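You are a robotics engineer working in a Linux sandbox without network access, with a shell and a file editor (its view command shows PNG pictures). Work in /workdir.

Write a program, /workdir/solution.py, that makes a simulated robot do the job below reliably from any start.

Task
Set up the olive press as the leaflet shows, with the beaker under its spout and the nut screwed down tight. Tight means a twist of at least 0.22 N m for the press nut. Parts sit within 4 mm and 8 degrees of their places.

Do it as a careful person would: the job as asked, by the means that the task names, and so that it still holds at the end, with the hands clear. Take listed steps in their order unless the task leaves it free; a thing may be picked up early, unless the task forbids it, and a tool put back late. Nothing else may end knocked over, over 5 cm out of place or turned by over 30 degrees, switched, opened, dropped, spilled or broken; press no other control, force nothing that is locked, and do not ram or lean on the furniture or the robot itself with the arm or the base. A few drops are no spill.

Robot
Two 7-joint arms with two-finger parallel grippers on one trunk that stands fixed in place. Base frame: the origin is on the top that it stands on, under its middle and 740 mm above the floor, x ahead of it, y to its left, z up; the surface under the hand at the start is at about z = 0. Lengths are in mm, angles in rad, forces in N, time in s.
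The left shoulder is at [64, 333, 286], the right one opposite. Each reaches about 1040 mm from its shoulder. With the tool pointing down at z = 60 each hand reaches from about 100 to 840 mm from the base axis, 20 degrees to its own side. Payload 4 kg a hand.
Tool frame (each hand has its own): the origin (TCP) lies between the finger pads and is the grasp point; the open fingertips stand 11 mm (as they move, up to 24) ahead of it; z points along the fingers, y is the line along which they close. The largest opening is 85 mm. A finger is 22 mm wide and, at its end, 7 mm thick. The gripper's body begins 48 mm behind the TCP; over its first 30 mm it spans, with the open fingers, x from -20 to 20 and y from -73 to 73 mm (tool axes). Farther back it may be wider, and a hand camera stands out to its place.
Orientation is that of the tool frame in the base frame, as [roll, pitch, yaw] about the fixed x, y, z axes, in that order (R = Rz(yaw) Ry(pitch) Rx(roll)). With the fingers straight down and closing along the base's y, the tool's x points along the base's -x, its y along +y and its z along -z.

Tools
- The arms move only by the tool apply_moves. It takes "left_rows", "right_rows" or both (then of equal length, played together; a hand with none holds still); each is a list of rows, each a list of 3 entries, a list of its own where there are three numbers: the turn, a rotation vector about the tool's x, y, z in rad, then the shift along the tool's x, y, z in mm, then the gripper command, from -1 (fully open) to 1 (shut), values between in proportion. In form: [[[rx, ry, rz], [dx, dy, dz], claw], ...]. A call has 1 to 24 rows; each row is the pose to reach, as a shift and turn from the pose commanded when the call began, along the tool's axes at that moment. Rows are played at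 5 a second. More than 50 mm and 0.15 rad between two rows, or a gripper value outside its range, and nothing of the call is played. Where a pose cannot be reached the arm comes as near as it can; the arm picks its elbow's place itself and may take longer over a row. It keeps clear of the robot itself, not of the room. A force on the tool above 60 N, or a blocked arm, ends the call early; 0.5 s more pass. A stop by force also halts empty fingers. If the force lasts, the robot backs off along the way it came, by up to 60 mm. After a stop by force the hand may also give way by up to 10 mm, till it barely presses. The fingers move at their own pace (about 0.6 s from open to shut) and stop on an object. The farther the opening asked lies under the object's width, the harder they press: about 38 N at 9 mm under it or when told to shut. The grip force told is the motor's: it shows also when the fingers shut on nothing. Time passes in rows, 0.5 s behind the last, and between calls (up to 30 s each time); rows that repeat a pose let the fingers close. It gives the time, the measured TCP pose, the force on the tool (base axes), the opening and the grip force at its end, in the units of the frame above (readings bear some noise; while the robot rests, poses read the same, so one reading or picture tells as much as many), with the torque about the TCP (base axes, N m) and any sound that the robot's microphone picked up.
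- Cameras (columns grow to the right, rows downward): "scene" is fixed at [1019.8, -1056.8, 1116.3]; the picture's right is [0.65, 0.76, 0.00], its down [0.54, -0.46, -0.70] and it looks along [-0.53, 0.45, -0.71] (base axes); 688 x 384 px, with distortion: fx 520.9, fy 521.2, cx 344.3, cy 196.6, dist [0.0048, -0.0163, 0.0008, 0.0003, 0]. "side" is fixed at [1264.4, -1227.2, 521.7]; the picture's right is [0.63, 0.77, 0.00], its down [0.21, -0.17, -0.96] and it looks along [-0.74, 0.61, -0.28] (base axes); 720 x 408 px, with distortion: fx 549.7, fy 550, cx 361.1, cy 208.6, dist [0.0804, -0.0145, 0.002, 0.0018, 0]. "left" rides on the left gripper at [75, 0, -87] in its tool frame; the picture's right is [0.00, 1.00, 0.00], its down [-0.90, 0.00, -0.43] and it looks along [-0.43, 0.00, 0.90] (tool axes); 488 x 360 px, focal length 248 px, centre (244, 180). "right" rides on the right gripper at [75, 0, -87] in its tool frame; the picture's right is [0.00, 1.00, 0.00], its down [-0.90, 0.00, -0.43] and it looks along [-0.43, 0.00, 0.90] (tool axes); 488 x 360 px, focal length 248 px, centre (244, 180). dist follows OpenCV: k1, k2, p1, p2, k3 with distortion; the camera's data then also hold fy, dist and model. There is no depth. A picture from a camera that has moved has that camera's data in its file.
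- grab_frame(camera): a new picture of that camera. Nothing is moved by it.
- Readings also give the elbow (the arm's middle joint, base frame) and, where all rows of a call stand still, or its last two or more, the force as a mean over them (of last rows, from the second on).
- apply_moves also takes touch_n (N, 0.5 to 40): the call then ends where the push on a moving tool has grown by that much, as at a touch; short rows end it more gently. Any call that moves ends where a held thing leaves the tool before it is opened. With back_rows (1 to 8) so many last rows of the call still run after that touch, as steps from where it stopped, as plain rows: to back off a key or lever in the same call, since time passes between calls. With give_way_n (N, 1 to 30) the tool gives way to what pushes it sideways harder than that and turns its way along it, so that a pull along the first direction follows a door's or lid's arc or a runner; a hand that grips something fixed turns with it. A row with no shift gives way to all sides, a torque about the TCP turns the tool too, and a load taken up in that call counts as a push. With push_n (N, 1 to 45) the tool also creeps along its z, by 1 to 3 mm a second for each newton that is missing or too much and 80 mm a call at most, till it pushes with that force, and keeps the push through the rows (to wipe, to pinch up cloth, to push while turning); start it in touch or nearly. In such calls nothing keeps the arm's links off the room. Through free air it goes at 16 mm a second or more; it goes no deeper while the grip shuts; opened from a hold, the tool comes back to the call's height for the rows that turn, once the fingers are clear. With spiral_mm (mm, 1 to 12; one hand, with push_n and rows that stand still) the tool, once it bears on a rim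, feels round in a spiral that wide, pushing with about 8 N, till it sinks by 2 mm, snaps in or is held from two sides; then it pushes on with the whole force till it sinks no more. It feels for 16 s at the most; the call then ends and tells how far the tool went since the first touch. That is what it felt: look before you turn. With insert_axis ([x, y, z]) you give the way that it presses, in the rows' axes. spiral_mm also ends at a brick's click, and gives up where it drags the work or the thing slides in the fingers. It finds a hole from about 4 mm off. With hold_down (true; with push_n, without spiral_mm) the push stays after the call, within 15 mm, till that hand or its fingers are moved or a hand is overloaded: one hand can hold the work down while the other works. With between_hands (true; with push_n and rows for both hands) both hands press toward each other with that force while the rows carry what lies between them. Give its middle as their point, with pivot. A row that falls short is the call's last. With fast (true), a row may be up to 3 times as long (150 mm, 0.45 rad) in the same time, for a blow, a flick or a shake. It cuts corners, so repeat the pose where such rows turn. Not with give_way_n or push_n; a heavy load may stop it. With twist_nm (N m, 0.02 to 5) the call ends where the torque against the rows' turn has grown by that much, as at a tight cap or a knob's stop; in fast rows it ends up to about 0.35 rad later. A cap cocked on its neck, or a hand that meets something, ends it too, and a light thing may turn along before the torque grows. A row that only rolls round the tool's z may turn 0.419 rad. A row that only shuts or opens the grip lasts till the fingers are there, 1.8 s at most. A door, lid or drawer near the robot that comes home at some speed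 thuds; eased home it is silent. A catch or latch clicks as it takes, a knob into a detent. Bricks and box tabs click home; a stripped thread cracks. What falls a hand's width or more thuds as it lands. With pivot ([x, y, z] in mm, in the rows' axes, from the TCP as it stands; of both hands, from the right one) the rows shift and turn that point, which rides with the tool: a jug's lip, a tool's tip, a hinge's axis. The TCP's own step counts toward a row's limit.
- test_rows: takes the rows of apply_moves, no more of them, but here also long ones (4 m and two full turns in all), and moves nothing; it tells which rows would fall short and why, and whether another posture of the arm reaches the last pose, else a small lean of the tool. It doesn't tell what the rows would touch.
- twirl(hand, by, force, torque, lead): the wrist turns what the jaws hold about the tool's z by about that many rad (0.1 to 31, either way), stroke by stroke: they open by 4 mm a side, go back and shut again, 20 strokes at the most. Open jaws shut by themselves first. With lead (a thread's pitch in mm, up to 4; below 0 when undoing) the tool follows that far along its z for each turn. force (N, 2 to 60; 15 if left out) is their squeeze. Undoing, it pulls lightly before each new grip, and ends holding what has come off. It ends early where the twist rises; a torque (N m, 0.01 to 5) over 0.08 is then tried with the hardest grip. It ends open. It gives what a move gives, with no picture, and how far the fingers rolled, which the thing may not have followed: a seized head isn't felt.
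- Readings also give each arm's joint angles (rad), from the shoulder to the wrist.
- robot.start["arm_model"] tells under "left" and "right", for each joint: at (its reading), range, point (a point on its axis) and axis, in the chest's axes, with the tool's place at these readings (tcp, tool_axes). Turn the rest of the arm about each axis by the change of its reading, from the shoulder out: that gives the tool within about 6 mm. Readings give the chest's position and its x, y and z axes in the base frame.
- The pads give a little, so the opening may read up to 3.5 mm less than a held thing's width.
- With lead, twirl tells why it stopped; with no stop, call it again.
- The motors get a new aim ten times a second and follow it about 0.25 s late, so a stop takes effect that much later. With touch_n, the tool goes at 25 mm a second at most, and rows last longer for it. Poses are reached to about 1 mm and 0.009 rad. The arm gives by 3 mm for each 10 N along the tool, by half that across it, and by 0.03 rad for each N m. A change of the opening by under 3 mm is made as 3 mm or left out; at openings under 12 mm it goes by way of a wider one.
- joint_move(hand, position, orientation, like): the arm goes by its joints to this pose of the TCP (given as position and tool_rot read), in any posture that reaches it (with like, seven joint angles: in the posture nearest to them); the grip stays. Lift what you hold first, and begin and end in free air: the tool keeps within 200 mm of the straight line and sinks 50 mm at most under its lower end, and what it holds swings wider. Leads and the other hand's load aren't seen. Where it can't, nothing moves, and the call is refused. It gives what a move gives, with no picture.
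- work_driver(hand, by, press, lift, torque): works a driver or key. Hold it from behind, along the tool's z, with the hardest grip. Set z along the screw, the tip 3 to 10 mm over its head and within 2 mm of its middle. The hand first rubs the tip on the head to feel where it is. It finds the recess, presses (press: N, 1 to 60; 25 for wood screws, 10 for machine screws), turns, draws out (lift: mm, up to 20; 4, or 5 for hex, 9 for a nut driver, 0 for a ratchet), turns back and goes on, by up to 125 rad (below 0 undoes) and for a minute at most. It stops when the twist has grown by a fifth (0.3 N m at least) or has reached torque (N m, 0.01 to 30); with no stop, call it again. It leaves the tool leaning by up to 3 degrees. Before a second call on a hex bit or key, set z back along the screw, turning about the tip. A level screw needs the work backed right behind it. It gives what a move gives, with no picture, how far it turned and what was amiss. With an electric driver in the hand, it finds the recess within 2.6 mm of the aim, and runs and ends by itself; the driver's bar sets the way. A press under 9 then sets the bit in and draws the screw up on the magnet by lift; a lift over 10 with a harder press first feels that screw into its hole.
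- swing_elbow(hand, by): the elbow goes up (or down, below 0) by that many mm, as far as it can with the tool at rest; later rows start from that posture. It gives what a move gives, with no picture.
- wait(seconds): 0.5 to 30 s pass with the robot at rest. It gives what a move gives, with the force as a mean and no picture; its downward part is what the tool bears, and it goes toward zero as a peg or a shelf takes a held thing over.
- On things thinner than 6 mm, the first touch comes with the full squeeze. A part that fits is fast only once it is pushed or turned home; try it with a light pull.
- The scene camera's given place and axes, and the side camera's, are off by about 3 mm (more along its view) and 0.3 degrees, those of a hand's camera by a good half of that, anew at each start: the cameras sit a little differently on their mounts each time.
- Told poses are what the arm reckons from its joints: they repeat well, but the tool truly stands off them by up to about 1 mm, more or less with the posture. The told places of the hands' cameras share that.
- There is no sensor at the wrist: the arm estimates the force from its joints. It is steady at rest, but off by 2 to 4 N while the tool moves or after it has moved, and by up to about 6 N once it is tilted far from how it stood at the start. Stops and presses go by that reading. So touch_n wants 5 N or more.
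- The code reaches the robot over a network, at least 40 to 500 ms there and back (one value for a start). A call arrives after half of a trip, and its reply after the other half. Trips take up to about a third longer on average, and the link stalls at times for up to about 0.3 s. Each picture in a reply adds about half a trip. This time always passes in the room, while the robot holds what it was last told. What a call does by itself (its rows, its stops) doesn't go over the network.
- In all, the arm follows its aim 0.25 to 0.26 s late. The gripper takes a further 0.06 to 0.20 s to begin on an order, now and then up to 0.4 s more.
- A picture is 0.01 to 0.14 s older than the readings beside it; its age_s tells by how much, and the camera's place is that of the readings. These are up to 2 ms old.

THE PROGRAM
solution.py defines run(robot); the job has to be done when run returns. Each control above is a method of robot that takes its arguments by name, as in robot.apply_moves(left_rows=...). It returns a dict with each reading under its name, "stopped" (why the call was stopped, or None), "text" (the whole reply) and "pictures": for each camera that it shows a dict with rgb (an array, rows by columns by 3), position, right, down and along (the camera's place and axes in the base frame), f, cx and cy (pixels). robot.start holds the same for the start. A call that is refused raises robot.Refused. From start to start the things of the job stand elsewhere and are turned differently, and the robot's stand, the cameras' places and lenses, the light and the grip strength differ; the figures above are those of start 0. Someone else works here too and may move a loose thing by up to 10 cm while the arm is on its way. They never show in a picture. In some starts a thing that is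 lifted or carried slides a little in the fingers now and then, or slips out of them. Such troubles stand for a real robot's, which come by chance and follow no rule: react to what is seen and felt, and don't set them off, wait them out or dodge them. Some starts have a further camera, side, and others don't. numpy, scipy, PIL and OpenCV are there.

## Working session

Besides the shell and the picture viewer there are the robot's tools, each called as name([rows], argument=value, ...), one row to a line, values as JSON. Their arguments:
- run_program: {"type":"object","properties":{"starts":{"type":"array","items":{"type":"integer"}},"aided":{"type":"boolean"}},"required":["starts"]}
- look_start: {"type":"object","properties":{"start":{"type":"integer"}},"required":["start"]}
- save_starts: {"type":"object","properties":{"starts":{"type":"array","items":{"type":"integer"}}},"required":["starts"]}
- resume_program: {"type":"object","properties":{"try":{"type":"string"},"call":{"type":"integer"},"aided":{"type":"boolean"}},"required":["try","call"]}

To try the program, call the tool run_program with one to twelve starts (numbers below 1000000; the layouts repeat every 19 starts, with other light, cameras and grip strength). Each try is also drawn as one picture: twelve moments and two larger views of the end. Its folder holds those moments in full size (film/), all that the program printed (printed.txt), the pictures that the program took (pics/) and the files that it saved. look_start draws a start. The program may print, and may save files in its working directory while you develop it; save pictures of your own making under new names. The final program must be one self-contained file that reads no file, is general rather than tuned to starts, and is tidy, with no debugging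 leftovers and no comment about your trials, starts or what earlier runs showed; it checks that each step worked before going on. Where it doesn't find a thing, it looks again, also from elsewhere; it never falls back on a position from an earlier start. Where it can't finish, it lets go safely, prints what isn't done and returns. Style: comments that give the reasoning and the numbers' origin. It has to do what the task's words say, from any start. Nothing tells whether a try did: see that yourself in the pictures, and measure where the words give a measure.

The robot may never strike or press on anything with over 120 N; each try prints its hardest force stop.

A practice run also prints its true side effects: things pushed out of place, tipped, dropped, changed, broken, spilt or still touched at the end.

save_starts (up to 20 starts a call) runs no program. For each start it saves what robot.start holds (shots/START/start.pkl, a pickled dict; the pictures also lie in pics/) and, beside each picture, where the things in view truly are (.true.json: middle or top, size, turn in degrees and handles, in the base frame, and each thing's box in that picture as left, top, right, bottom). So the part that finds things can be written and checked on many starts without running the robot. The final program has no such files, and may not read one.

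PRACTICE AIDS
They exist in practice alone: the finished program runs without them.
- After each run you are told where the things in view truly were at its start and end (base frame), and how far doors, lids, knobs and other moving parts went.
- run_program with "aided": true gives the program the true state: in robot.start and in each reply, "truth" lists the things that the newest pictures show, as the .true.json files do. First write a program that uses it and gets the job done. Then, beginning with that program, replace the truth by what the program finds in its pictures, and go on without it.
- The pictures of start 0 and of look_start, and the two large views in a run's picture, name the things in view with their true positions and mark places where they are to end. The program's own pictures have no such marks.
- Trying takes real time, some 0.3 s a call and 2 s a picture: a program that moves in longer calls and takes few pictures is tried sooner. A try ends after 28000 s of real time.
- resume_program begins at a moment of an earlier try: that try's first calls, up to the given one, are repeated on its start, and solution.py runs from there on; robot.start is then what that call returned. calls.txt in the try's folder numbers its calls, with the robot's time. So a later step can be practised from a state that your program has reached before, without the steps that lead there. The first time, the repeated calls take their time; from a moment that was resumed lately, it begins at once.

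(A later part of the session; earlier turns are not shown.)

```bash
cd /workdir; cat src/c_arm.py src/e_grasp.py
```

```text
# ------------------------------------------------------------------------------------------- arms

WIDEST, EMPTY = 85.3, 1.5   # the opening reads about 0 on nothing, and about 4 on the thinnest thing held
CAMERA = np.array([75.0, 0.0, -87.0])                   # in the tool frame
SIGHT = np.array([-0.174, 0.0, 0.985])                  # to the middle of what the fingers leave free
UPPER_ARM, FOREARM, HAND = 421.0, 314.0, 310.0          # between the joints of arm_model
LOWEST = 100.0      # an empty hand travels no lower: the tallest loose part stands 80 mm high
RECLINE = 27.0      # an upper arm that leans back no farther keeps its elbow some 50 mm off the wall
TOUCH = 9.0         # the force estimate wanders by up to 6 N while the arm moves


class Setback(Exception):
    """A step did not go as planned."""


def viewing(point, distance, attitude):
    """The tool pose with that attitude from which the camera has point in free sight."""
    return shift(*(point - moved(attitude, CAMERA + distance * SIGHT))) @ attitude


def between(start, end, part):
    return start @ screw(unscrew(inv(start) @ end) * part)


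class Arm:
    def __init__(self, robot, name):
        self.robot, self.name = robot, name
        model = robot.start['arm_model'][name]
        self.shoulder = np.add(robot.start['chest position'], [*model['point'][0][:2], 0])
        # The two arms are mirror images, so their last joints count in opposite senses.
        self.sense = -np.sign(np.dot(model['axis'][6], model['tool_axes'][2]))
        self.offset = np.eye(4)     # brings this arm's readings in line with the other's
        self.mount = MOUNT
        self.claw = -1.0
        self.read(robot.start)

    def read(self, reply):
        told = shift(*reply[self.name + '_position'])
        told[:3, :3] = Rotation.from_euler('xyz', reply[self.name + '_tool_rot']).as_matrix()
        self.pose = self.offset @ told
        self.opening = reply[self.name + '_gripper_width']
        self.force = np.array(reply[self.name + '_wrist_force'])
        self.joints = np.array(reply[self.name + '_joint angles'])
        self.stopped = reply.get('stopped')

    def frame(self, pose):
        """With the elbow up: the span from shoulder to wrist, its direction, and that of the forearm."""
        reach = moved(pose, np.array([0, 0, -HAND])) - self.shoulder
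        span, ahead = norm(reach), reach / norm(reach)
        up = np.array([0, 0, 1]) - ahead * ahead[2]
        cos = np.clip((span ** 2 + FOREARM ** 2 - UPPER_ARM ** 2) / (2 * span * FOREARM), -1, 1)
        return span, ahead, cos * ahead - np.sqrt(1 - cos ** 2) * up / norm(up)

    def posture(self, pose):
        """That span, the wrist's bend and its roll, and how far the upper arm leans forward."""
        span, ahead, forearm = self.frame(pose)
        upper, forearm = span * ahead - FOREARM * forearm, forearm @ pose[:3, :3]
        slant = bearing([upper[2], upper[:2] @ ahead[:2] / norm(ahead[:2])])
        return span, np.degrees(np.arccos(np.clip(forearm[2], -1, 1))), bearing(forearm), slant

    def ease(self, pose):
        """How far the pose is from the joints' ends, a straight wrist and the wall, in about degrees."""
        span, bend, roll, _ = self.posture(pose)
        return min((span - 250) / 3, (722 - span) / 3, bend - 16, 114 - bend, 168 - abs(roll), self.leeway(pose))

    def leeway(self, pose):
        """How far the elbow is from the wall, and the hand from getting behind the shoulder, in about degrees."""
        return min(2 * (RECLINE + self.posture(pose)[3]), 112 - abs(bearing(self.frame(pose)[1])))

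    def rows(self, poses):
        rows, last = [], np.zeros(3)
        for pose in poses:
            motion = unscrew(inv(self.pose) @ pose)
            short_way = motion[3:]
            long_way = short_way * (1 - 2 * np.pi / max(norm(short_way), 1e-9))
            last = min(short_way, long_way, key=lambda way: norm(way - last))
            rows.append([last.tolist(), motion[:3].tolist(), self.claw])
        return {self.name + '_rows': rows}

    def can_follow(self, *legs):
        """Asks the robot, which knows where it would meet itself, but not the wall. It takes 24 rows."""
        if min(map(self.leeway, sum(legs, []))) < min(0, self.leeway(self.pose) - 2):
            return False
        poses = [leg[i] for leg in legs
                 for i in np.unique(np.linspace(0, len(leg) - 1, 24 // len(legs)).round().astype(int))]
        try:
            return 'fall short' not in self.robot.test_rows(**self.rows(poses))['text']
        except self.robot.Refused:
            return False

    def move(self, poses, pace=45.0, **guard):
        """Goes through the poses at pace mm a row. Tells whether it got there without a stop."""
        steps = []
        for start, end in zip([self.pose] + poses, poses):
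            distance, angle = apart(start, end)
            count = int(max(distance / pace, angle / min(8, pace / 4))) + 1
            steps += [between(start, end, (i + 1) / count) for i in range(count)]
        for first in range(0, len(steps), 24):
            self.read(self.robot.apply_moves(**self.rows(steps[first:first + 24]), **guard))
            if self.stopped or apart(self.pose, steps[:first + 24][-1])[0] > 15:
                return False
        return True

    def go(self, poses, pace=45.0, **guard):
        """A move that has to arrive."""
        if not self.move(poses, pace, **guard) or apart(self.pose, poses[-1])[0] > 10:
            raise Setback(f'the {self.name} arm did not arrive ({self.stopped})')

    def travel(self, poses, pace=45.0):
        """A long move through free air.

        Left alone, the elbow would wander toward the wall behind, and an upright upper arm would
        spin until the first joint is at its end. Both show as a twist of the third joint.
        """
        for first in range(0, len(poses), 5):
            self.go(poses[first:first + 5], pace)
            if abs(self.joints[2]) > (0.5 if self.joints[1] > -0.4 else 0.25):
                self.untwist()

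    def untwist(self):
        """Brings the elbow straight above the line from shoulder to wrist, with the tool in its place."""
        _, ahead, forearm = self.frame(self.pose)
        _, bend, roll, slant = self.posture(self.pose)
        hinge, wrist = np.cross([0, 0, 1], ahead), np.cross(forearm, self.pose[:3, 2])
        twist = bearing([hinge @ wrist, np.cross(hinge, wrist) @ forearm])
        like = np.radians([self.sense * bearing(ahead), slant, 0, np.degrees(self.joints[3]),
                           -self.sense * twist, bend, self.sense * np.clip(self.nearest(roll), -170, 170)])
        told = inv(self.offset) @ self.pose
        with suppress(self.robot.Refused):      # then the twist is what keeps the arm off the robot
            self.read(self.robot.joint_move(hand=self.name, position=told[:3, 3].tolist(), like=like.tolist(),
                                            orientation=Rotation.from_matrix(told[:3, :3]).as_euler('xyz').tolist()))

    def nearest(self, roll):
        """That roll of the wrist, give or take the full turn that brings it next to the present one."""
        told = self.sense * np.degrees(self.joints[6])
        return told + wrap(roll - told)

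    def grip(self, opening):
        self.claw = float(np.clip(1 - 2 * opening / WIDEST, -1, 1))
        self.read(self.robot.apply_moves(**self.rows([self.pose])))

    def picture(self):
        self.read(self.robot.wait(seconds=0.5))     # the arm settles by up to 1.4 mm after a move
        shot = self.robot.grab_frame(camera=self.name)['pictures'][self.name]
        return Picture(shot, self.pose, self.mount, self.opening)

    def route(self, start, end, body, obstacles, lowest):
        """Poses from start straight up, round the arm's own base and straight down to end.

        body holds points of the hand and its load in the tool frame. They keep above lowest and pass
        over the obstacles by 20 mm, but go no higher than needed.
        """
        a, b = start[:3, 3] - self.shoulder, end[:3, 3] - self.shoulder
        swing = wrap(bearing(b) - bearing(a))
        # The last joint cannot go all the way round: turn the way that keeps it within its range.
        roll = self.posture(start)[2]
        roll = self.nearest(roll) if start is self.pose else roll
        expected = swing + self.posture(end)[2] - roll
        spin = expected + wrap(bearing(end[:, 1]) - bearing(start[:, 1]) - expected)
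        tip = unscrew(inv(turn('z', spin) @ start) @ end) * [0, 0, 0, 1, 1, 1]
        parts = np.linspace(0, 1, int(max(norm(b - a) / 40, abs(spin) / 8, np.degrees(norm(tip)) / 8)) + 2)
        tall = obstacles[obstacles[:, 2] > lowest - 20]

        def arc(bulge):
            poses, lifts = [], []
            for part in parts:
                radius = np.interp(part, [0, 1], [norm(a[:2]), norm(b[:2])]) + bulge * np.sin(np.pi * part)
                pose = turn('z', spin * part) @ start @ screw(tip * part)
                pose[:3, 3] = self.shoulder + moved(turn('z', bearing(a) + swing * part),
                                                    np.array([radius, 0, a[2] + (b[2] - a[2]) * part]))
                points = moved(pose, body)
                under = np.where(cdist(points[:, :2], tall[:, :2]) < 25, tall[:, 2] + 20, 0)
                lifts.append(max(0, (under.max(1, initial=lowest) - points[:, 2]).max()))
                poses.append(pose)
            heights = np.array([pose[2, 3] for pose in poses]) + lifts
            # One rise and one descent, each a pose early, as the arm cuts corners.
            heights = np.minimum(np.maximum.accumulate(heights), np.maximum.accumulate(heights[::-1])[::-1])
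            heights = np.max([heights, np.r_[heights[1:], 0], np.r_[0, heights[:-1]]], axis=0)
            return [shift(z=z - pose[2, 3]) @ pose for pose, z in zip(poses, heights)]

        # A leaning hand that turns near the base or at full stretch needs a wider or closer arc.
        arcs = [arc(0)]
        if min(map(self.ease, arcs[0][1:-1]), default=0) < 0:
            arcs += [arc(bulge) for bulge in (70, 140, -70, -140)]
        return max(arcs, key=lambda poses: min(map(self.ease, poses[1:-1]), default=0)) + [end]


# ----------------------------------------------------------------------------------------- grasps

@dataclass(eq=False)
class Grasp:
    tool: np.ndarray    # in the part's frame
    width: float
    slack: float        # how far each finger stands off the part on the way in
    cost: float

    @property
    def opening(self):
        return self.width + 2 * self.slack

    @property
    def release(self):
        return max(self.width + 4, 14)      # the gripper does not go straight to less than 12 mm


def pinch(place, heading, lean, width, slack=7.0, cost=0.0):
    """A grasp with the ends of the pads over place, and their lowest corner at its height."""
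    rise = 11 * (np.cos(np.radians(lean)) + abs(np.sin(np.radians(lean))))
    tool = place @ shift(z=rise) @ pointing_down(heading, lean) @ shift(z=11 - tip_ahead(width))
    return Grasp(tool, width, slack, cost + abs(lean) / 60)


# A hand that stands upright beside the spindle meets it with its links, so most grasps lean.
GRASPS = {
    BEAKER: [pinch(shift(z=24), 0, lean, 56) for lean in (0, 20)],
    # The inner pad bears on its edges in the mat's hole, 15 mm from the middle, and any more lean would
    # wedge the mat out. The hand clears the spindle best if that stands 33 degrees off the pads' line.
    MAT: [pinch(turn('z', 33 * side) @ shift(36.2, 0, 4.5), 90 * side * camera, 30 * camera, 41.6, slack=6)
          for side in (-1, 1) for camera in (-1, 1)],
    # The inner finger has to stay above the mats, which end 34 mm under the rim.
    BASKET: [pinch(turn('z', STAVE * stave) @ shift(67.7, 0, 55), heading, lean, 7.5, cost=0.6 * abs(stave))
             for stave in range(-2, 3) for heading in (-90, 90) for lean in (20, 32, 45)],
    # The higher the camera, the less it sees of the staple's legs.
    STAPLE: [pinch(shift(0, y, 32), 90, lean, 34, slack=6, cost=lean / 20)
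             for y in (-3, 0, 3) for lean in (-15, 0, 15)],
    PLATE: [pinch(shift(x, 0, 15), heading, lean, 7.2)
            for x in (37, 41) for heading in (0, 180) for lean in (-11, 0, 11)],
    # Off the block's middle, the inner finger finds room between the spindle and a plate's fin.
    # Where the block has come to lie too close to these, it is taken by the 4 mm that stand above the fin.
    BLOCK: [pinch(shift(x, 0, 12), 0, lean, 24, slack=6) for x in (-15.5, 15.5) for lean in (-25, 25, 38)]
           + [pinch(shift(x, 0, 20.6), 0, lean, 24, cost=3) for x in (-32, 32) for lean in (-6, 6)],
    DISC: [pinch(shift(z=8), 0, 0, 32)],
    NUT: [pinch(shift(z=4), 0, 0, 34)],
}


# Where a part that has fallen over can be held: a frame with its y across the pads, and the width.
ACROSS, UPWARD = turn('z', 90), turn('x', 90)
BACK = 45.0     # from so far back along its fingers, a pad's length, the hand comes to such a part
PINCHES = {
    BEAKER: [(shift(z=24), 55)],
    MAT: [(shift(39, 0, 11.5) @ ACROSS, 36), (shift(44, 0, 11.5) @ UPWARD, 23)],
    # An end stave with its lug, the stave next to that by the rim, or from rim to foot.
    BASKET: [(turn('z', side * STAVE * stave + 90) @ shift(3 * side, -radius, z), width) for side in (-1, 1)
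             for stave, radius, z, width in ((4, 77.2, 56, 26.4), (3, 67.7, 68, 7.5))]
            + [(shift(62, 0, 40) @ UPWARD, 80)],
    # Lying, its head is only 8 mm high, so just the corners of the pads get at it.
    STAPLE: [(shift(0, y, z) @ ACROSS, 34) for y, z in ((12.5, 38), (6, 38), (0, 33))] + [(shift(8, 0, 38), 8)],
    PLATE: [(shift(31.4, 0, 6) @ ACROSS, 59)] + [(shift(20, y, 6) @ UPWARD, 12) for y in (-42, 42)],
    BLOCK: [(shift(x, 0, 12) @ frame, 24) for x in (0, 25) for frame in (shift(), UPWARD)],
    DISC: [(shift(z=2), 76), (shift(28, 0, 3) @ UPWARD, 6)],
    NUT: [(shift(z=6), 34), (shift(z=16), 34), (shift(z=11) @ UPWARD, 22)]}
# Inside the basket there is mostly room for no more than a pinch at one leg of a lying staple.
BY_A_LEG = [pinch(shift(x, -2.3, z) @ inv(UPWARD), heading, lean, 4, slack=5, cost=5)
            for x in (-12, 12) for z in (8, 15) for heading in (-90, 90) for lean in range(-36, 37, 12)]


@cache
def rescues(kind):
    """Each pinch from all sides that the part itself leaves open to the hand."""
    found, aloft = BY_A_LEG.copy() if kind is STAPLE else [], shift(z=500)
    for (frame, width), heading, lean in itertools.product(PINCHES[kind], (0, 180), range(0, 360, 15)):
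        tool = frame @ pointing_down(heading, lean) @ shift(z=11 - tip_ahead(width))
        found.append(Grasp(tool, width, min(5, (WIDEST - width) / 2), 2))
    return [grasp for grasp in found if room(aloft @ grasp.tool, grasp.opening, moved(aloft, kind.mesh.skin)) > 1]


def alike(pose, period):
    """The poses in which a part with that period looks just as it does at pose."""
    return [pose @ turn('z', angle) for angle in np.arange(0, 360, period or 15)]


def room(tool, opening, cloud):
    """The least distance from the hand to the points or the table, below 0 where they enter it."""
    boxes = hand_boxes(opening)
    points = moved(inv(tool), cloud)
    points[:, 1] = abs(points[:, 1])
    points = points[(abs(points[:, 0]) < 115) & (points[:, 1] < 90) & (points[:, 2] < 40)]
    beyond = np.maximum(boxes[:, None, ::2] - points, points - boxes[:, None, 1::2])
    distances = norm(np.maximum(beyond, 0), axis=2) + np.minimum(beyond.max(2), 0)
    # The table's height is known far better than the place of anything on it.
    return min(distances.min(initial=20), 3 * moved(tool, merged(hand_solids(boxes))[0])[:, 2].min())


@dataclass(eq=False)
class Plan:
    arm: Arm
    thing: Thing
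    grasp: Grasp
    opening: float
    spin: np.ndarray            # which of the thing's like poses the grasp counts from
    goal: np.ndarray
    merit: float
    origin: np.ndarray = None   # where the thing was taken from
    held: np.ndarray = None     # its pose in the tool frame while it is in the fingers

    @property
    def pick(self):
        return self.thing.pose @ self.spin @ self.grasp.tool

    @property
    def place(self):
        return self.goal @ self.grasp.tool

    def clear(self, tool):
        """From where the hand comes to tool: from above the part, or along its fingers if that has fallen over."""
        usual = self.grasp in GRASPS[self.thing.kind]
        return shift(*32 * self.thing.pose[:3, 2]) @ tool if usual else tool @ shift(z=-BACK)


def plans(scene, arms, things, goals):
    """The ways to bring one of the things to one of the goals."""
    kind = things[0].kind
    level = kind.mesh.foot(goals[0])
    clearing = SPINDLE_TOP + 25 - level if level > 50 else LOWEST

    def near(thing, pose):
        cloud = scene.cloud(thing)
        return cloud[norm(cloud[:, :2] - pose[:2, 3], axis=1) < 380]

    def best(arm, grasp, poses, rise, merit, least=-3):
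        poses = [pose for pose in poses if pose[2] @ grasp.tool[:, 2] < -0.3]      # the hand comes from above
        eases = [min(arm.ease(shift(z=z) @ pose @ grasp.tool) for z in (0, rise)) for pose in poses]
        rated = [(merit(pose @ grasp.tool), np.interp(ease, [2, 12, 25], [0, 2.5, 3]), pose)
                 for pose, ease in zip(poses, eases) if ease > 2]
        # The hand's boxes are a little larger than the hand, and a loose neighbour gives way.
        return sorted([(a + b, pose) for a, b, pose in rated if a > least], key=lambda entry: -entry[0])[:2]

    for thing in things:
        here, there, starts = near(thing, thing.pose), near(thing, goals[0]), alike(thing.pose, kind.period)
        # A makeshift grasp only serves to stand a part up. A staple cannot stand, so it goes straight in.
        makeshifts = rescues(kind) if tilt(thing.pose) > 10 and (level < 5 or kind is STAPLE) else []
        if level > 5:   # for that it takes a firm hold, and the camera far enough aside to see the legs
            makeshifts = [grasp for grasp in makeshifts
                          if grasp not in BY_A_LEG and norm(moved(grasp.tool, CAMERA)[:2]) > 35]
        cramped = kind.mesh.foot(thing.pose) > 50       # in the press, where nothing should give way
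        for arm, grasp in itertools.product(arms, GRASPS[kind] + makeshifts):
            opening = grasp.release if cramped else grasp.opening
            backs = [shift(z=z) for z in ((0,) if grasp in GRASPS[kind] else (0, -BACK))]
            picks = best(arm, grasp, starts, LOWEST, least=-1 if cramped else -3, merit=lambda tool: np.interp(
                min(room(tool @ back, opening, here) for back in backs), [-30, 3, 12], [-30, 3, 6]))
            places = picks and best(arm, grasp, goals, clearing, lambda tool: min(room(tool, grasp.release, there), 5))
            for (a, start), (b, goal) in itertools.product(picks, places):
                yield Plan(arm, thing, grasp, opening, inv(thing.pose) @ start, goal, a + b - grasp.cost)
```

```bash
cd /workdir; cat src/d_scene.py; cat dev/cp.py dev/ed.py
```

```text
# ------------------------------------------------------------------------------------------ scene

# In the order in which they are sought: a large thing, once known, explains away what looks like
# a small one on it.
STOCK = {PRESS: 1, LEAFLET: 1, BASKET: 2, MAT: 2, REST: 1, STAPLE: 2, PLATE: 2, DISC: 1, BLOCK: 4, NUT: 1, BEAKER: 1}
# The arms' columns, and the trunk's pole with its clamp.
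STAND = Mesh([tube(0, 48, 0, 330, 16, shift(62, y)) for y in (-331, 331)]
             + [tube(0, 62, 0, 130, 16), tube(0, 40, 130, 330, 16)])
SPINDLE = Mesh([tube(0, 7.5, TRAY_FLOOR, SPINDLE_TOP, 16)])
SURE = 0.6          # of a part's edges so many are met where it truly lies, mostly about 0.9
PROVEN = 0.72       # where a part may just as well not be, clutter meets up to 0.7 of them


@dataclass(eq=False)
class Thing:
    kind: Kind
    pose: np.ndarray
    loose: bool = True      # it lies about on the table, where someone may move it

    @property
    def middle(self):
        return moved(self.pose, self.kind.mesh.middle)

    @property
    def astray(self):
        """Whether it has fallen over or onto something. Only staples stand on their rest."""
        raised = self.kind.mesh.foot(self.pose) > 5 and self.kind is not STAPLE
        return self.loose and (tilt(self.pose) > 5 or raised)

    def rolled(self, degrees):
        """Its like, turned about the x axis through its middle."""
        middle = self.kind.mesh.middle
        return Thing(self.kind, self.pose @ shift(*middle) @ turn('x', degrees) @ shift(*-middle))

    def level(self, axis, pivot):
        """Turns it about the pivot until that axis, which is nearly upright, is quite so."""
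        self.pose = shift(*pivot) @ spun(np.cross(axis, [0, 0, 1])) @ shift(*-pivot) @ self.pose

    def settle(self):
        """Lays it on the table if it is within 3 mm of that, and sets a staple flat or upright if it may be."""
        face = self.pose[:3, 1] * np.sign(self.pose[2, 1])
        # So small a part seems to slope by up to 10 degrees along its legs, and by 25 across them.
        if self.kind is STAPLE and abs(tilt(self.pose) - 90) < 10 and face[2] > np.cos(np.radians(25)):
            self.level(face, self.middle)
        elif self.kind is STAPLE and tilt(self.pose) < 10:      # then only its head is in sight
            self.level(self.pose[:3, 2], moved(self.pose, np.array([0, 0, 37])))
        foot = self.kind.mesh.foot(self.pose)
        self.pose = shift(z=-foot * (foot < 3)) @ self.pose

    def sliding(self, mm, degrees):
        """The spread if it has kept its height and its tilt."""
        return mm, mm, 0.3, 0.1, 0.1, degrees if self.kind.period or tilt(self.pose) > 5 else 0.01


class Scene:
    """What is known to be where."""

    def __init__(self):
        self.things = []
        self.last = {}          # for each kind, where one was before it went out of sight
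        self.dropped = set()    # the kinds of which one may lie any way up

    def all(self, kind):
        return [thing for thing in self.things if thing.kind is kind]

    def forget(self, thing):
        self.things = [other for other in self.things if other is not thing]
        self.last[thing.kind] = thing.middle

    def lose(self, thing):
        self.forget(thing)
        self.dropped.add(thing.kind)

    def lacks(self, kind):
        return len(self.all(kind)) < STOCK[kind]

    def others(self, thing=None):
        return [(STAND, np.eye(4))] + [(other.kind.mesh, other.pose) for other in self.things if other is not thing]

    def cloud(self, thing=None):
        """Points on everything but thing."""
        return np.vstack([moved(pose, mesh.skin) for mesh, pose in self.others(thing)])

    def shown(self, thing, points, picture):
        """Which of these points of thing are in the picture and behind nothing else."""
        eye = inv(picture.eye)
        screens = np.vstack([picture.hand] + [mesh.front(eye @ pose) for mesh, pose in self.others(thing)])
        return picture.shows(moved(eye @ thing.pose, points), screens)

    def showing(self, thing, pictures, least):
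        """The pictures that should show at least that part of thing, and a loose one not at a flat angle."""
        rays = [picture.eye[:3, 3] - thing.pose[:3, 3] for picture in pictures]
        return [picture for picture, ray in zip(pictures, rays) if (ray[2] > 0.65 * norm(ray) or not thing.loose)
                and self.shown(thing, thing.kind.mesh.plan[0], picture).mean() >= least]

    def sight(self, thing, pictures, spread, least=0.6, fitter=match):
        """Fits thing. Returns its pose and the share of its edges met, which is None if no picture shows it."""
        pictures = self.showing(thing, pictures, least)
        if not pictures:
            return thing.pose, None
        starts = [thing.pose] + [thing.pose @ turn('z', angle) for angle in thing.kind.doubles if thing.loose]
        pivot = shift(*thing.pose[:3, 3])
        return max((fitter(thing.kind.mesh, start, pictures, spread, self.others(thing), pivot) for start in starts),
                   key=lambda result: result[1])

    def coloured(self, thing, pictures):
        """Whether it has its colour wherever that shows."""
        spots = thing.kind.mesh.skin[-40:] if tilt(thing.pose) > 40 else np.array(thing.kind.spots, float)
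        hues = []
        for picture in pictures:
            shown = spots[self.shown(thing, spots + [0, 0, 0.5], picture)]
            hues.extend(picture.likeness(thing.kind.colour)[picture.pixels(moved(thing.pose, shown))])
        return not hues or np.mean(hues) > 0.6

    def covered(self, thing):
        """Whether something else is known to stand in its place."""
        foot = moved(thing.pose, np.array(thing.kind.spots) * [1, 1, 0] + [0, 0, 4])
        tops = np.vstack([mesh.front(FROM_ABOVE @ pose) for mesh, pose in self.others(thing)])
        return hidden(moved(FROM_ABOVE, foot), tops).any()

    def guesses(self, kind, pictures):
        """Things of that kind as they may stand, each with the pictures in which to check that."""
        if kind is STAPLE:      # too small to be found alone, but they stand in the sockets of their rest
            return [(Thing(kind, rest.pose @ shift(0, y, 40 - STAPLE_DEPTH)), pictures)
                    for rest in self.all(REST) for y in (-28, 28)]
        return [(Thing(kind, pose, loose=kind not in (PRESS, LEAFLET)), [picture])
                for picture in pictures for pose in picture.guesses(kind, STOCK[kind] + 2)]

    def discover(self, kind, pictures):
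        """Adds the things of that kind that stand upright on the table."""
        least, found = 0.35 if kind is LEAFLET else 0.6, []
        for thing, first in self.guesses(kind, pictures):
            repeated = any(share > 0.8 and apart(thing.pose, other.pose)[0] < 4 for share, other in found)
            if repeated or self.covered(thing):
                continue
            thing.pose, share = self.sight(thing, first, thing.sliding(2, 3), least)
            if share and share > 0.45 and self.coloured(thing, first):
                thing.pose, share = self.sight(thing, pictures, thing.sliding(1, 1), least)
                found.append((share or 0, thing))
        for share, thing in sorted(found, key=lambda entry: -entry[0]):
            sure = self.upright(thing, share, pictures) if kind in self.dropped else share > SURE
            if sure and self.lacks(kind) and not self.covered(thing) and self.coloured(thing, pictures):
                self.things.append(thing)

    def upright(self, thing, share, pictures):
        """Whether a part that may have fallen surely stands as it should. One picture would not tell."""
        if share < 0.8 or len(self.showing(thing, pictures, 0.6)) < 2:
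            return False
        if 180 in thing.kind.rolls:
            return True
        rival = thing.rolled(180)
        rival.pose, other = self.sight(rival, pictures, thing.sliding(1, 1))
        return share * self.accounts_for(thing, pictures) > 1.02 * (other or 0) * self.accounts_for(rival, pictures)

    def traced(self, thing, picture, width):
        """The pixels along those edges of thing that should show."""
        eye = inv(picture.eye)
        screens = [mesh.front(eye @ pose) for mesh, pose in self.others(thing)]
        points, _ = picture.outline(thing.kind.mesh, eye @ thing.pose, screens)
        columns, rows = picture.project(points).round().astype(int).T
        lines = np.zeros(picture.size[::-1], np.uint8)
        lines[rows, columns] = 1
        return cv2.dilate(lines, np.ones((width, width)))

    def accounts_for(self, thing, pictures):
        """The pixels of clear edges on its lines. By the share alone, a pose that hides a lug would do as well."""
        return sum(picture.clear[self.traced(thing, picture, 3) > 0].sum() for picture in pictures)

    def review(self, pictures):
        """Follows the loose things, forgets those that are gone and seeks all that are lacking."""
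        for thing in [thing for thing in self.things if thing.loose]:
            pose, share = self.sight(thing, pictures, thing.sliding(1.5, 2))
            if share is not None:
                thing.pose = pose
                if share < SURE - 0.1:
                    self.forget(thing)
        for kind in STOCK:
            if self.lacks(kind):
                self.discover(kind, pictures)

    # ------------------------------------------------- parts that lie any way up, and on anything

    def unexplained(self, kind, picture):
        """The clear edges that no known thing accounts for. Those beside none of that kind's colour count half."""
        eye, wide = inv(picture.eye), np.ones((5, 5))
        # The drawings of the leaflet and the thread of the spindle could pass for anything.
        faces = [thing.kind.mesh.front(eye @ thing.pose) for thing in self.all(LEAFLET) + self.all(kind)]
        faces += [SPINDLE.front(eye @ press.pose) for press in self.all(PRESS)]
        known = cv2.dilate(picture.mask(np.vstack([picture.hand, STAND.front(eye), *faces])), wide)
        known += sum(self.traced(thing, picture, 5) for thing in self.things)
        return picture.clear * (known == 0) * (1 + cv2.dilate(picture.likeness(kind.colour), wide)) / 2

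    def suspects(self, kind, pictures):
        """The likeliest places of such a part: the best matches where unexplained edges of its colour crowd."""
        radius = kind.mesh.radius
        views = [(picture, self.unexplained(kind, picture)) for picture in pictures]
        grid = np.mgrid[TABLE[0]:TABLE[1]:7, TABLE[2]:TABLE[3]:7, 6:SPINDLE_TOP:7].reshape(3, -1).T
        borne = KDTree(self.cloud()[::8]).query(grid, distance_upper_bound=radius / 2)[0] < radius
        grid = grid[borne | (grid[:, 2] < 0.75 * radius)]
        crowds, seen = [], []
        for picture, wanted in views:
            edges = np.maximum(2 * wanted - 1, 0) * picture.edges[0] ** (3 if kind is STAPLE else 1)    # steel gleams
            crowd = cv2.GaussianBlur(edges, (0, 0), radius * picture.focus / picture.eye[2, 3] / 3)
            pixels = picture.pixels(grid)
            seen.append(np.pad(1 - picture.mask(picture.hand)[1:-1, 1:-1], 1)[pixels][:, 0])
            crowds.append(np.sqrt(crowd)[pixels][:, 0] * seen[-1])
        scores, found = np.sum(crowds, axis=0) / (np.sum(seen, axis=0) + 0.5), []
        if kind in self.last:       # most parts come to rest near where they fell
            scores *= np.interp(norm((grid - self.last[kind])[:, :2], axis=1), [50, 200], [1.3, 1])
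        for _ in range(6 if kind.colour == 'grey' else 3):      # every glint is grey
            best = np.argmax(scores)
            showing = [view for view, shown in zip(views, seen) if shown[best]]
            found += tumble(kind.mesh, grid[best], showing)[:1] if showing else []
            scores[norm((grid - grid[best])[:, :2], axis=1) < 1.3 * radius] = 0
        things = [Thing(kind, pose) for _, pose in sorted(found, key=lambda entry: -entry[0])]
        spots = [thing.middle for thing in things if self.coloured(thing, pictures)]
        return [spot for i, spot in enumerate(spots) if all(norm(spot - better) > radius for better in spots[:i])]

    def identify(self, kind, spot, pictures):
        """Adds the part if close pictures show it near spot, and returns it."""
        views, guesses = [(picture, self.unexplained(kind, picture)) for picture in pictures], []
        # Most parts look much the same upside down.
        for (_, pose), angle, flip in itertools.product(tumble(kind.mesh, spot, views), (0, *kind.doubles), (0, 180)):
            likes = [Thing(kind, pose @ turn('z', angle)).rolled(flip + roll) for roll in kind.rolls]
            guesses.append(min(likes, key=lambda like: tilt(like.pose)))
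        return self.adopt(guesses, pictures)

    def adopt(self, guesses, pictures):
        """Adds that guess at a part which close pictures bear out best, if any, and returns it."""
        found = []
        for thing in guesses:
            mesh, showing = thing.kind.mesh, self.showing(thing, pictures, 0.4)
            if len(showing) > 1:
                thing.pose, share = track(mesh, thing.pose, showing, [(1, 1, 1, 2, 2, 2), (2, 2, 3, 5, 5, 5)],
                                          self.others(), shift(*thing.middle))
                new = all(norm(thing.middle - known.middle) > 8 for known in self.all(thing.kind))
                if share > PROVEN and new and mesh.foot(thing.pose) > -5 and self.coloured(thing, showing):
                    found.append((share * self.accounts_for(thing, pictures), thing))
        if not found:
            return None
        _, thing = max(found, key=lambda entry: entry[0])
        thing.settle()
        self.things.append(thing)
        return thing
from lp import *
import json
def cp(run,name,opening=85.3,mount=None):
    d=json.load(open(f'/workdir/runs/{run}/pics/{name}.json'));E=np.eye(4);E[:3,:3]=np.array([d['right'],d['down'],d['along']]).T;E[:3,3]=d['position']
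    E[:3,:3]=Rotation.from_matrix(E[:3,:3]).as_matrix()
    rgb=cv2.imread(f'/workdir/runs/{run}/pics/{name}.png')[:,:,::-1].copy()
    return Picture(dict(rgb=rgb,f=d['f'],cx=d['cx'],cy=d['cy']),E@inv(MOUNT),MOUNT if mount is None else mount,opening)
def sub(f,a,b,n=1):
    f='/workdir/'+f;s=open(f).read();assert s.count(a)>=1,(f,a);assert n==0 or s.count(a)==1,('many',a);open(f,'w').write(s.replace(a,b))
A,B,C,D,E,F=['src/'+x+'.py' for x in 'a_geom b_vision c_arm d_scene e_grasp f_job'.split()]
```

```bash
cd /workdir; sed -n 1,327p src/a_geom.py
```

```text
"""Sets up the olive press as its leaflet shows.

The parts are found with the hand cameras: a plan view of each is matched against the picture, and
its edges are then fitted in 3D. Every part is looked at again before it is picked, measured in the
fingers before it is set down, and measured once more where it lies. Grasps, and the arm that makes
them, are chosen by the room that the hand has at both ends of the carry.

Lengths are in mm, forces in N, angles in degrees unless they come from or go to the robot.
A pose is a 4 x 4 matrix in the base frame.
"""
import itertools
from collections import Counter
from contextlib import suppress
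from dataclasses import dataclass
from functools import cache, cached_property

import cv2
import numpy as np
from numpy.linalg import inv, norm
from scipy.spatial import KDTree
from scipy.spatial.distance import cdist
from scipy.spatial.transform import Rotation


# ------------------------------------------------------------------------------------------ poses

def shift(x=0.0, y=0.0, z=0.0):
    pose = np.eye(4)
    pose[:3, 3] = x, y, z
    return pose


def screw(motion):
    """The pose for a shift (mm) and a rotation vector (rad), given as six numbers."""
    pose = shift(*motion[:3])
    pose[:3, :3] = Rotation.from_rotvec(motion[3:]).as_matrix()
    return pose


def unscrew(pose):
    return np.r_[pose[:3, 3], Rotation.from_matrix(pose[:3, :3]).as_rotvec()]


def spun(rotation_vector):
    return screw(np.r_[0, 0, 0, rotation_vector])


def turn(axis, degrees):
    return spun(np.eye(3)['xyz'.index(axis)] * np.radians(degrees))


def moved(pose, points):
    return points @ pose[:3, :3].T + pose[:3, 3]


def wrap(degrees):
    return (degrees + 180) % 360 - 180


def bearing(vector):
    return np.degrees(np.arctan2(vector[1], vector[0]))


def apart(a, b):
    """Distance and angle between two poses."""
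    motion = unscrew(inv(a) @ b)
    return norm(motion[:3]), np.degrees(norm(motion[3:]))


def tilt(pose):
    return np.degrees(np.arccos(np.clip(pose[2, 2], -1, 1)))


def pointing_down(heading, lean=0.0):
    """The tool with its camera side toward heading. A lean above 0 raises the camera side."""
    return turn('z', heading) @ turn('x', 180) @ turn('y', lean)


FROM_ABOVE = turn('x', 180) @ shift(z=-1e4)     # into the frame of an eye far above


# ----------------------------------------------------------------------------------------- shapes

def prism(corners, bottom, top, pose=np.eye(4), hub=None):
    """Corners run anticlockwise and are all in sight of hub. Returns points and triangles."""
    corners = np.array(corners, float)
    hub = corners.mean(0) if hub is None else hub
    n = len(corners)
    points = np.vstack([np.c_[corners, np.full(n, bottom)], np.c_[corners, np.full(n, top)],
                        [[*hub, bottom], [*hub, top]]])
    i = np.arange(n)
    j, low = (i + 1) % n, np.full(n, 2 * n)
    faces = [(i, j, j + n), (i, j + n, i + n), (j, i, low), (i + n, j + n, low + 1)]
    return moved(pose, points), np.vstack([np.column_stack(face) for face in faces])


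def box(x0, x1, y0, y1, z0, z1, pose=np.eye(4)):
    return prism([(x0, y0), (x1, y0), (x1, y1), (x0, y1)], z0, z1, pose)


def lathe(profile, sides=48, pose=np.eye(4)):
    """Turns an anticlockwise profile of (radius, z) about z. Returns points and triangles."""
    radius, z = np.array(profile, float).T
    radius = np.maximum(radius, 1e-3) * (1 + (np.pi / sides) ** 2 / 3)  # keeps the mean radius
    angle = np.arange(sides) * 2 * np.pi / sides
    points = np.stack([np.outer(radius, np.cos(angle)), np.outer(radius, np.sin(angle)),
                       np.outer(z, np.ones(sides))], -1).reshape(-1, 3)
    ring, i = np.mgrid[:len(z), :sides].reshape(2, -1)
    a, b, j = ring * sides, (ring + 1) % len(z) * sides, (i + 1) % sides
    return moved(pose, points), np.vstack([np.c_[a + i, a + j, b + j], np.c_[a + i, b + j, b + i]])


def tube(inner, outer, bottom, top, sides=32, pose=np.eye(4)):
    return lathe([(inner, bottom), (outer, bottom), (outer, top), (inner, top)], sides, pose)


def merged(solids):
    starts = np.cumsum([0] + [len(points) for points, _ in solids])
    return (np.vstack([points for points, _ in solids]),
            np.vstack([faces + start for (_, faces), start in zip(solids, starts)]))


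class Mesh:
    """Closed solids, with their edges for matching and points on their skin for keeping clear."""

    def __init__(self, solids):
        self.points, self.faces = merged(solids)
        self.middle = (self.points.min(0) + self.points.max(0)) / 2
        self.radius = norm(self.points - self.middle, axis=1).max()
        a, b, c = self.points[self.faces].transpose(1, 0, 2)
        cross = np.cross(b - a, c - a)
        self.areas = norm(cross, axis=1) / 2
        self.normals = cross / (2 * self.areas[:, None] + 1e-12)
        # Each edge of a closed solid belongs to two triangles, which sorting puts side by side.
        ends = np.sort(self.faces[:, [0, 1, 1, 2, 2, 0]].reshape(-1, 2), axis=1)
        order = np.lexsort(ends.T)
        self.edges, self.sides = ends[order[::2]], order.reshape(-1, 2) // 3
        self.sharp = np.einsum('ij,ij->i', *self.normals[self.sides.T]) < 0.75  # bends by over 40

    @cached_property
    def skin(self):
        """Things come closest at their edges, so those get a point every 1.5 mm, faces far fewer."""
        rim, _ = along(self.points[self.edges[self.sharp]], 1.5)
        random = np.random.default_rng(0)
        chosen = random.choice(len(self.faces), int(self.areas.sum() / 30), p=self.areas / self.areas.sum())
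        mix = random.dirichlet([1, 1, 1], len(chosen))
        return np.vstack([rim, np.einsum('ij,ijk->ik', mix, self.points[self.faces[chosen]])])

    @cached_property
    def plan(self):
        """Points on the edges that show from straight above, and their directions."""
        points, directions = along(self.contour(FROM_ABOVE), 2.0)
        shown = ~hidden(points, self.front(FROM_ABOVE)) & (abs(directions[:, 2]) < 0.9)
        return moved(inv(FROM_ABOVE), points[shown]), directions[shown] @ FROM_ABOVE[:3, :3]

    def foot(self, pose):
        """The height of its lowest point."""
        return moved(pose, self.points)[:, 2].min()

    def facing(self, pose):
        """Which triangles face an eye at the origin when the mesh stands at pose."""
        return np.einsum('ij,ij->i', self.normals, self.points[self.faces[:, 0]] - inv(pose)[:3, 3]) < 0

    def front(self, pose):
        return moved(pose, self.points)[self.faces[self.facing(pose)]]

    def contour(self, pose):
        """The lines of its silhouette and of the sharp edges that face that eye."""
        one, other = self.facing(pose)[self.sides.T]
        return moved(pose, self.points)[self.edges[(one != other) | one & self.sharp]]


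def hidden(points, triangles):
    """Which points lie behind any of the triangles, for an eye at the origin that these face."""
    a, b, c = triangles.transpose(1, 0, 2)
    normal = np.cross(b - a, c - a)
    behind = points @ normal.T < np.einsum('ij,ij->i', normal, a) - 0.15 * norm(normal, axis=1)
    for start, end in ((a, b), (b, c), (c, a)):
        behind &= points @ np.cross(start, end).T <= 0
    return behind.any(1)


def along(lines, spacing, lengths=None):
    """Evenly spaced points on lines (n x 2 x 3), and the direction of the line at each."""
    spans = lines[:, 1] - lines[:, 0]
    lengths = norm(spans, axis=1) if lengths is None else lengths
    ends = np.cumsum(lengths)
    marks = np.arange(spacing / 2, lengths.sum(), spacing)
    line = np.minimum(np.searchsorted(ends, marks), len(lines) - 1)
    points = lines[line, 1] - spans[line] * ((ends[line] - marks) / lengths[line])[:, None]
    return points, spans[line] / norm(spans[line], axis=1, keepdims=True)


# The sizes below were measured in close pictures of the parts. Each part has its origin on its
# underside: halves on the axis of the whole, with their body toward +x, others in their middle.

TABLE = (-40.0, 530.0, -1000.0, 350.0)    # x and y of the table's top, as far as parts are sought
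BOARD_TOP, TRAY_FLOOR, SPINDLE_TOP = 15.3, 75.4, 216.5
BEAKER_RING = 128.4         # from the spindle to the middle of the ring under the spout
STAVE = 19.4                # degrees from one stave of the basket to the next
LUG = (12.0, 82.5, 68.0)    # the mouth of a basket half's lug
STAPLE_DEPTH = 26.0         # how far a staple's legs go into the lugs, or into the sockets of its rest


def press_solids():
    """The origin is on the table under the spindle, with x toward the spout."""
    tray = [(0, 70), (92, 70), (92, 83), (89, 83), (89, TRAY_FLOOR), (0, TRAY_FLOOR)]
    spindle = [(0, TRAY_FLOOR), (6.8, TRAY_FLOOR), (6.8, 211), (5.1, SPINDLE_TOP), (0, SPINDLE_TOP)]
    return ([box(-100, 185, -105, 105, 0, BOARD_TOP), lathe(tray, 64), lathe(spindle, 16),
             tube(29, 33, BOARD_TOP, BOARD_TOP + 0.1, pose=shift(BEAKER_RING)),
             box(91, 113.5, -10.5, 10.5, 68, 77)]
            + [box(74.5, 80.5, -6, 6, TRAY_FLOOR, 82, turn('z', a)) for a in (0, 55, 125, 180, 235, 305)]
            + [box(-2, 2, y - 5, y + 5, TRAY_FLOOR, 82) for y in (-68, 68)])


def mat_solids():
    """A ring of 21 to 57 mm radius and 23 mm height, its edges rounded by 3 mm."""
    corners = [(54, 3, -90), (54, 20, 0), (24, 20, 90), (24, 3, 180)]
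    return [lathe([(r + 3 * np.cos(a), z + 3 * np.sin(a)) for r, z, start in corners
                   for a in np.radians(start + np.arange(0, 91, 30))], 36)]


def basket_solids():
    staves = [prism([(64, -9.7), (71.5, -11), (71.5, 11), (64, 9.7)], 0, 80, turn('z', STAVE * i))
              for i in range(-4, 5)]
    return staves + [tube(4.8, 7.2, 40, LUG[2], 16, shift(LUG[0], y)) for y in (-LUG[1], LUG[1])]


def staple_solids():
    """Its head measures 34 x 8 x 18, but the rounded edges show a little inside that."""
    leg = [(0, 0), (0.8, 0), (2, 2.5), (2, 28.3), (0, 28.3)]
    return [lathe(leg, 12, shift(x)) for x in (-LUG[0], LUG[0])] + [box(-16.7, 16.7, -3.7, 3.7, 28.3, 45.7)]


def rest_solids():
    return [box(-26, 26, -50, 50, 0, 11)] + [tube(4.5, 8.8, 11, 40, 16, shift(x, y))
                                             for x in (-12, 12) for y in (-28, 28)]


def plate_solids():
    rim = [(61 * np.cos(a), 61 * np.sin(a)) for a in np.radians(np.linspace(-88.4, 88.4, 25))]
    notch = [(1.7, 9.4), (7, 9.4), (10, 4), (10, -4), (7, -9.4), (1.7, -9.4)]
    return [prism(rim + notch, 0, 12, hub=(14, 0)), box(25, 49, -3.6, 3.6, 12, 32)]


def nut_solids():
    ball = [(8 * np.cos(a), 58.5 + 8 * np.sin(a)) for a in np.radians(np.linspace(-55, 90, 7))]
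    return [tube(7.4, 17, 0, 22)] + [lathe([(0, 16), (4.5, 16)] + ball, 12, shift(z=13) @ turn('y', a))
                                     for a in (-90, 90)]


SHEET = turn('z', 90) @ turn('x', 60)   # the leaflet leans back by 30 degrees; x is across, y up it


def leaflet_solids():
    """The origin is the middle of its foot. Its twelve frames and its plan count as edges too."""
    frames = [(103 * i, 103 * i + 103, 90 * j + 7, 90 * j + 97) for i in range(-2, 2) for j in range(3)]
    return ([box(-214, 214, 0, 312, -2, 0, SHEET), box(128, 179, 14, 83, 0.1, 0.2, SHEET)]
            + [box(*frame, 0, 0.1, SHEET) for frame in frames])


def hand_boxes(opening):
    """The hand as boxes (x0, x1, y0, y1, z0, z1) in the tool frame, for the side y > 0."""
    # The fingers swing on links of 57.5 mm, so their tips go from 11 to 24 mm ahead as they shut.
    tip = tip_ahead(opening)
    face = opening / 2
    return np.array([
        (-11, 11, face, face + 7.5, tip - 40, tip),                 # pad
        (-7.5, 7.5, face, face + 13, tip - 40, tip - 8),            # rib behind the pad
        (-19.5, 19.5, face, face + 15, -48, tip - 39),              # knuckle
        (-13.5, 13.5, face, face + 32, -48, tip - 40),              # outer link, in three steps
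        (-13.5, 13.5, 0, min(face + 48, 73), -64, -48),
        (-13.5, 13.5, 0, 64 + opening / 9, -100, -64),
        (-20, 20, 0, max(face + 15, 42), -78, -48),                 # palm
        (-32, 32, 0, 42, -105, -78),
        (-46, 46, 0, 46, -340, -105),                               # wrist
        (-56, -33, 0, 17, -122, -84),                               # plug
        (30, 98, 0, 16, -130, -84),                                 # camera on its bracket
        (35, 83, 0, 46, -170, -140)])                               # the wrist's own camera


def tip_ahead(opening):
    return np.sqrt(57.5 ** 2 - (opening / 2 - 5.65) ** 2) - 33


def hand_solids(boxes):
    return [box(x0, x1, *sorted((side * y0, side * y1)), z0, z1)
            for x0, x1, y0, y1, z0, z1 in boxes for side in (-1, 1)]


@dataclass(eq=False)
class Kind:
    name: str
    mesh: Mesh
    period: float   # it looks the same again after this turn; 0 if it is round
    colour: object  # a hue in degrees as Picture.likeness reckons it, 'dark' or 'grey'
    spots: list     # points on top of it that show this colour
    doubles: tuple = ()     # turns after which most of its edges match again
    rolls: tuple = (0,)     # turns about its x that leave it as it was

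    @property
    def close(self):
        """The distance for a close look, at which the fingers stay clear of it and it fits into the picture."""
        return 150 + 1.3 * self.mesh.radius


def around(radius, z):
    return [(radius, 0, z), (0, radius, z), (-radius, 0, z), (0, -radius, z)]


PRESS = Kind('press', Mesh(press_solids()), 360, 8, around(45, TRAY_FLOOR))
LEAFLET = Kind('leaflet', Mesh(leaflet_solids()), 360, 42,
               moved(SHEET, np.array([(137, 26, 0), (170, 26, 0), (45, 26, 0), (84, 41, 0)])))
REST = Kind('staple rest', Mesh(rest_solids()), 180, 45, [(21, 0, 11), (-21, 0, 11), (0, 45, 11), (0, -45, 11)])
BEAKER = Kind('beaker', Mesh([lathe([(0, 0), (23, 0), (26, 3), (28, 46), (25, 46), (24, 4), (0, 4)])]),
              0, 'grey', around(26.5, 46))
MAT = Kind('mat', Mesh(mat_solids()), 0, 71, around(39, 23), rolls=(0, 180))
BASKET = Kind('basket half', Mesh(basket_solids()), 360, 52, [(68, 0, 80), (36, 57, 80), (36, -57, 80)],
              doubles=(-STAVE, STAVE))
STAPLE = Kind('staple', Mesh(staple_solids()), 180, 'grey', [(0, 0, 46), (10, 0, 46), (-10, 0, 46)])
PLATE = Kind('half plate', Mesh(plate_solids()), 360, 42, [(16, 0, 12), (15, 42, 12), (15, -42, 12)])
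BLOCK = Kind('block', Mesh([box(-42, 42, -12, 12, 0, 24)]), 180, 60, [(0, 0, 24), (34, 0, 24), (-34, 0, 24)],
             rolls=(0, 90, 180, 270))
DISC = Kind('thrust disc', Mesh([lathe([(8, 0), (38, 0), (38, 6), (16, 6), (16, 18), (8, 18)])]),
            0, 8, around(29, 6))
NUT = Kind('nut', Mesh(nut_solids()), 180, 'dark', [(0, 12, 22), (0, -12, 22), (58, 0, 19), (-58, 0, 19)])
```

```bash
cd /workdir; ls runs/038_start103/pics | grep png | awk -F_ '$1>300 && $1<720' | tr '\n' ' '; echo; sed -n 345,435p runs/038_start103/calls.txt | cut -c1-220
```

```text
302_left.png 306_left.png 313_left.png 325_right.png 331_right.png 340_right.png 344_right.png 352_right.png 357_right.png 363_right.png 372_right.png 376_right.png 380_right.png 383_right.png 391_right.png 399_right.png 406_right.png 414_right.png 420_right.png 426_right.png 431_right.png 439_right.png 447_right.png 454_right.png 461_right.png 468_right.png 475_right.png 486_right.png 492_right.png 499_right.png 510_right.png 516_right.png 523_right.png 534_right.png 550_right.png 556_right.png 562_right.png 574_right.png 581_right.png 586_right.png 589_right.png 598_right.png 604_right.png 611_right.png 620_right.png 626_right.png 634_right.png 644_right.png 650_right.png 658_right.png 667_right.png 673_right.png 680_right.png 693_right.png 701_right.png 707_right.png 
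345 651.1 s grab_frame
346 652.1 s test_rows
347 654.3 s apply_moves
348 656.1 s apply_moves
349 658.0 s apply_moves
350 659.9 s apply_moves
351 661.1 s apply_moves
352 662.5 s wait
353 662.8 s grab_frame
354 663.6 s test_rows
355 665.8 s apply_moves
356 667.8 s apply_moves
357 669.7 s apply_moves
358 671.2 s apply_moves
359 672.5 s wait
360 672.9 s grab_frame
361 674.5 s test_rows
362 676.6 s apply_moves
363 678.4 s apply_moves
364 680.5 s apply_moves
365 682.1 s apply_moves
366 683.5 s wait
367 683.9 s grab_frame
368 685.6 s apply_moves
369 688.4 s apply_moves
370 689.7 s apply_moves
371 692.0 s apply_moves
372 693.4 s wait
373 693.8 s grab_frame
374 696.7 s apply_moves
375 698.2 s apply_moves
376 699.3 s apply_moves
377 700.7 s apply_moves
378 702.1 s wait
379 702.5 s grab_frame
380 703.2 s test_rows
381 705.3 s apply_moves
382 706.6 s apply_moves
383 708.0 s wait
384 708.3 s grab_frame
385 709.1 s test_rows
386 711.2 s apply_moves
387 713.1 s apply_moves
388 715.0 s apply_moves
389 716.4 s apply_moves
390 717.8 s wait
391 718.1 s grab_frame
392 719.4 s test_rows
393 721.5 s apply_moves
394 723.6 s apply_moves
395 725.4 s apply_moves
396 727.3 s apply_moves
397 728.3 s apply_moves
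398 729.7 s wait
399 730.0 s grab_frame
400 730.8 s test_rows
401 732.9 s apply_moves
402 734.7 s apply_moves
403 736.6 s apply_moves
404 738.0 s apply_moves
405 739.4 s wait
406 739.8 s grab_frame
407 740.7 s test_rows
408 742.8 s apply_moves
409 744.6 s apply_moves
410 746.5 s apply_moves
411 748.1 s apply_moves
412 749.5 s wait
413 749.9 s grab_frame
414 750.6 s test_rows
415 752.7 s apply_moves
416 754.5 s apply_moves
417 756.4 s apply_moves
418 757.8 s wait
419 758.1 s grab_frame
420 758.9 s test_rows
421 761.1 s apply_moves
422 763.0 s apply_moves
423 765.9 s joint_move
424 767.8 s apply_moves
425 769.1 s wait
426 769.5 s grab_frame
427 789.5 s test_rows
428 791.8 s apply_moves
429 793.7 s apply_moves
430 795.7 s apply_moves
431 797.6 s apply_moves
432 799.5 s apply_moves
433 801.5 s apply_moves
434 802.6 s apply_moves
435 803.9 s wait
```

```bash
cd /workdir; cat > dev/sheet.py <<'E'
import sys,cv2,numpy as np
run=sys.argv[1];out=sys.argv[2];names=sys.argv[3:]
import glob
ims=[]
for n in names:
    f=glob.glob(f'/workdir/runs/{run}/pics/{n}_*.png')[0]
    im=cv2.imread(f);cv2.putText(im,n,(5,20),0,0.7,(0,0,255),2);ims.append(im)
while len(ims)%3: ims.append(np.zeros_like(ims[0]))
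cv2.imwrite(out,np.vstack([np.hstack(ims[i:i+3]) for i in range(0,len(ims),3)]))
E
python3 dev/sheet.py 038_start103 v/s103a.png 352 372 376 380 383 391 399 406 414; python3 dev/sheet.py 038_start103 v/s103b.png 420 426 431 439 447 454 461 468 475
```

```text
(no output)
```

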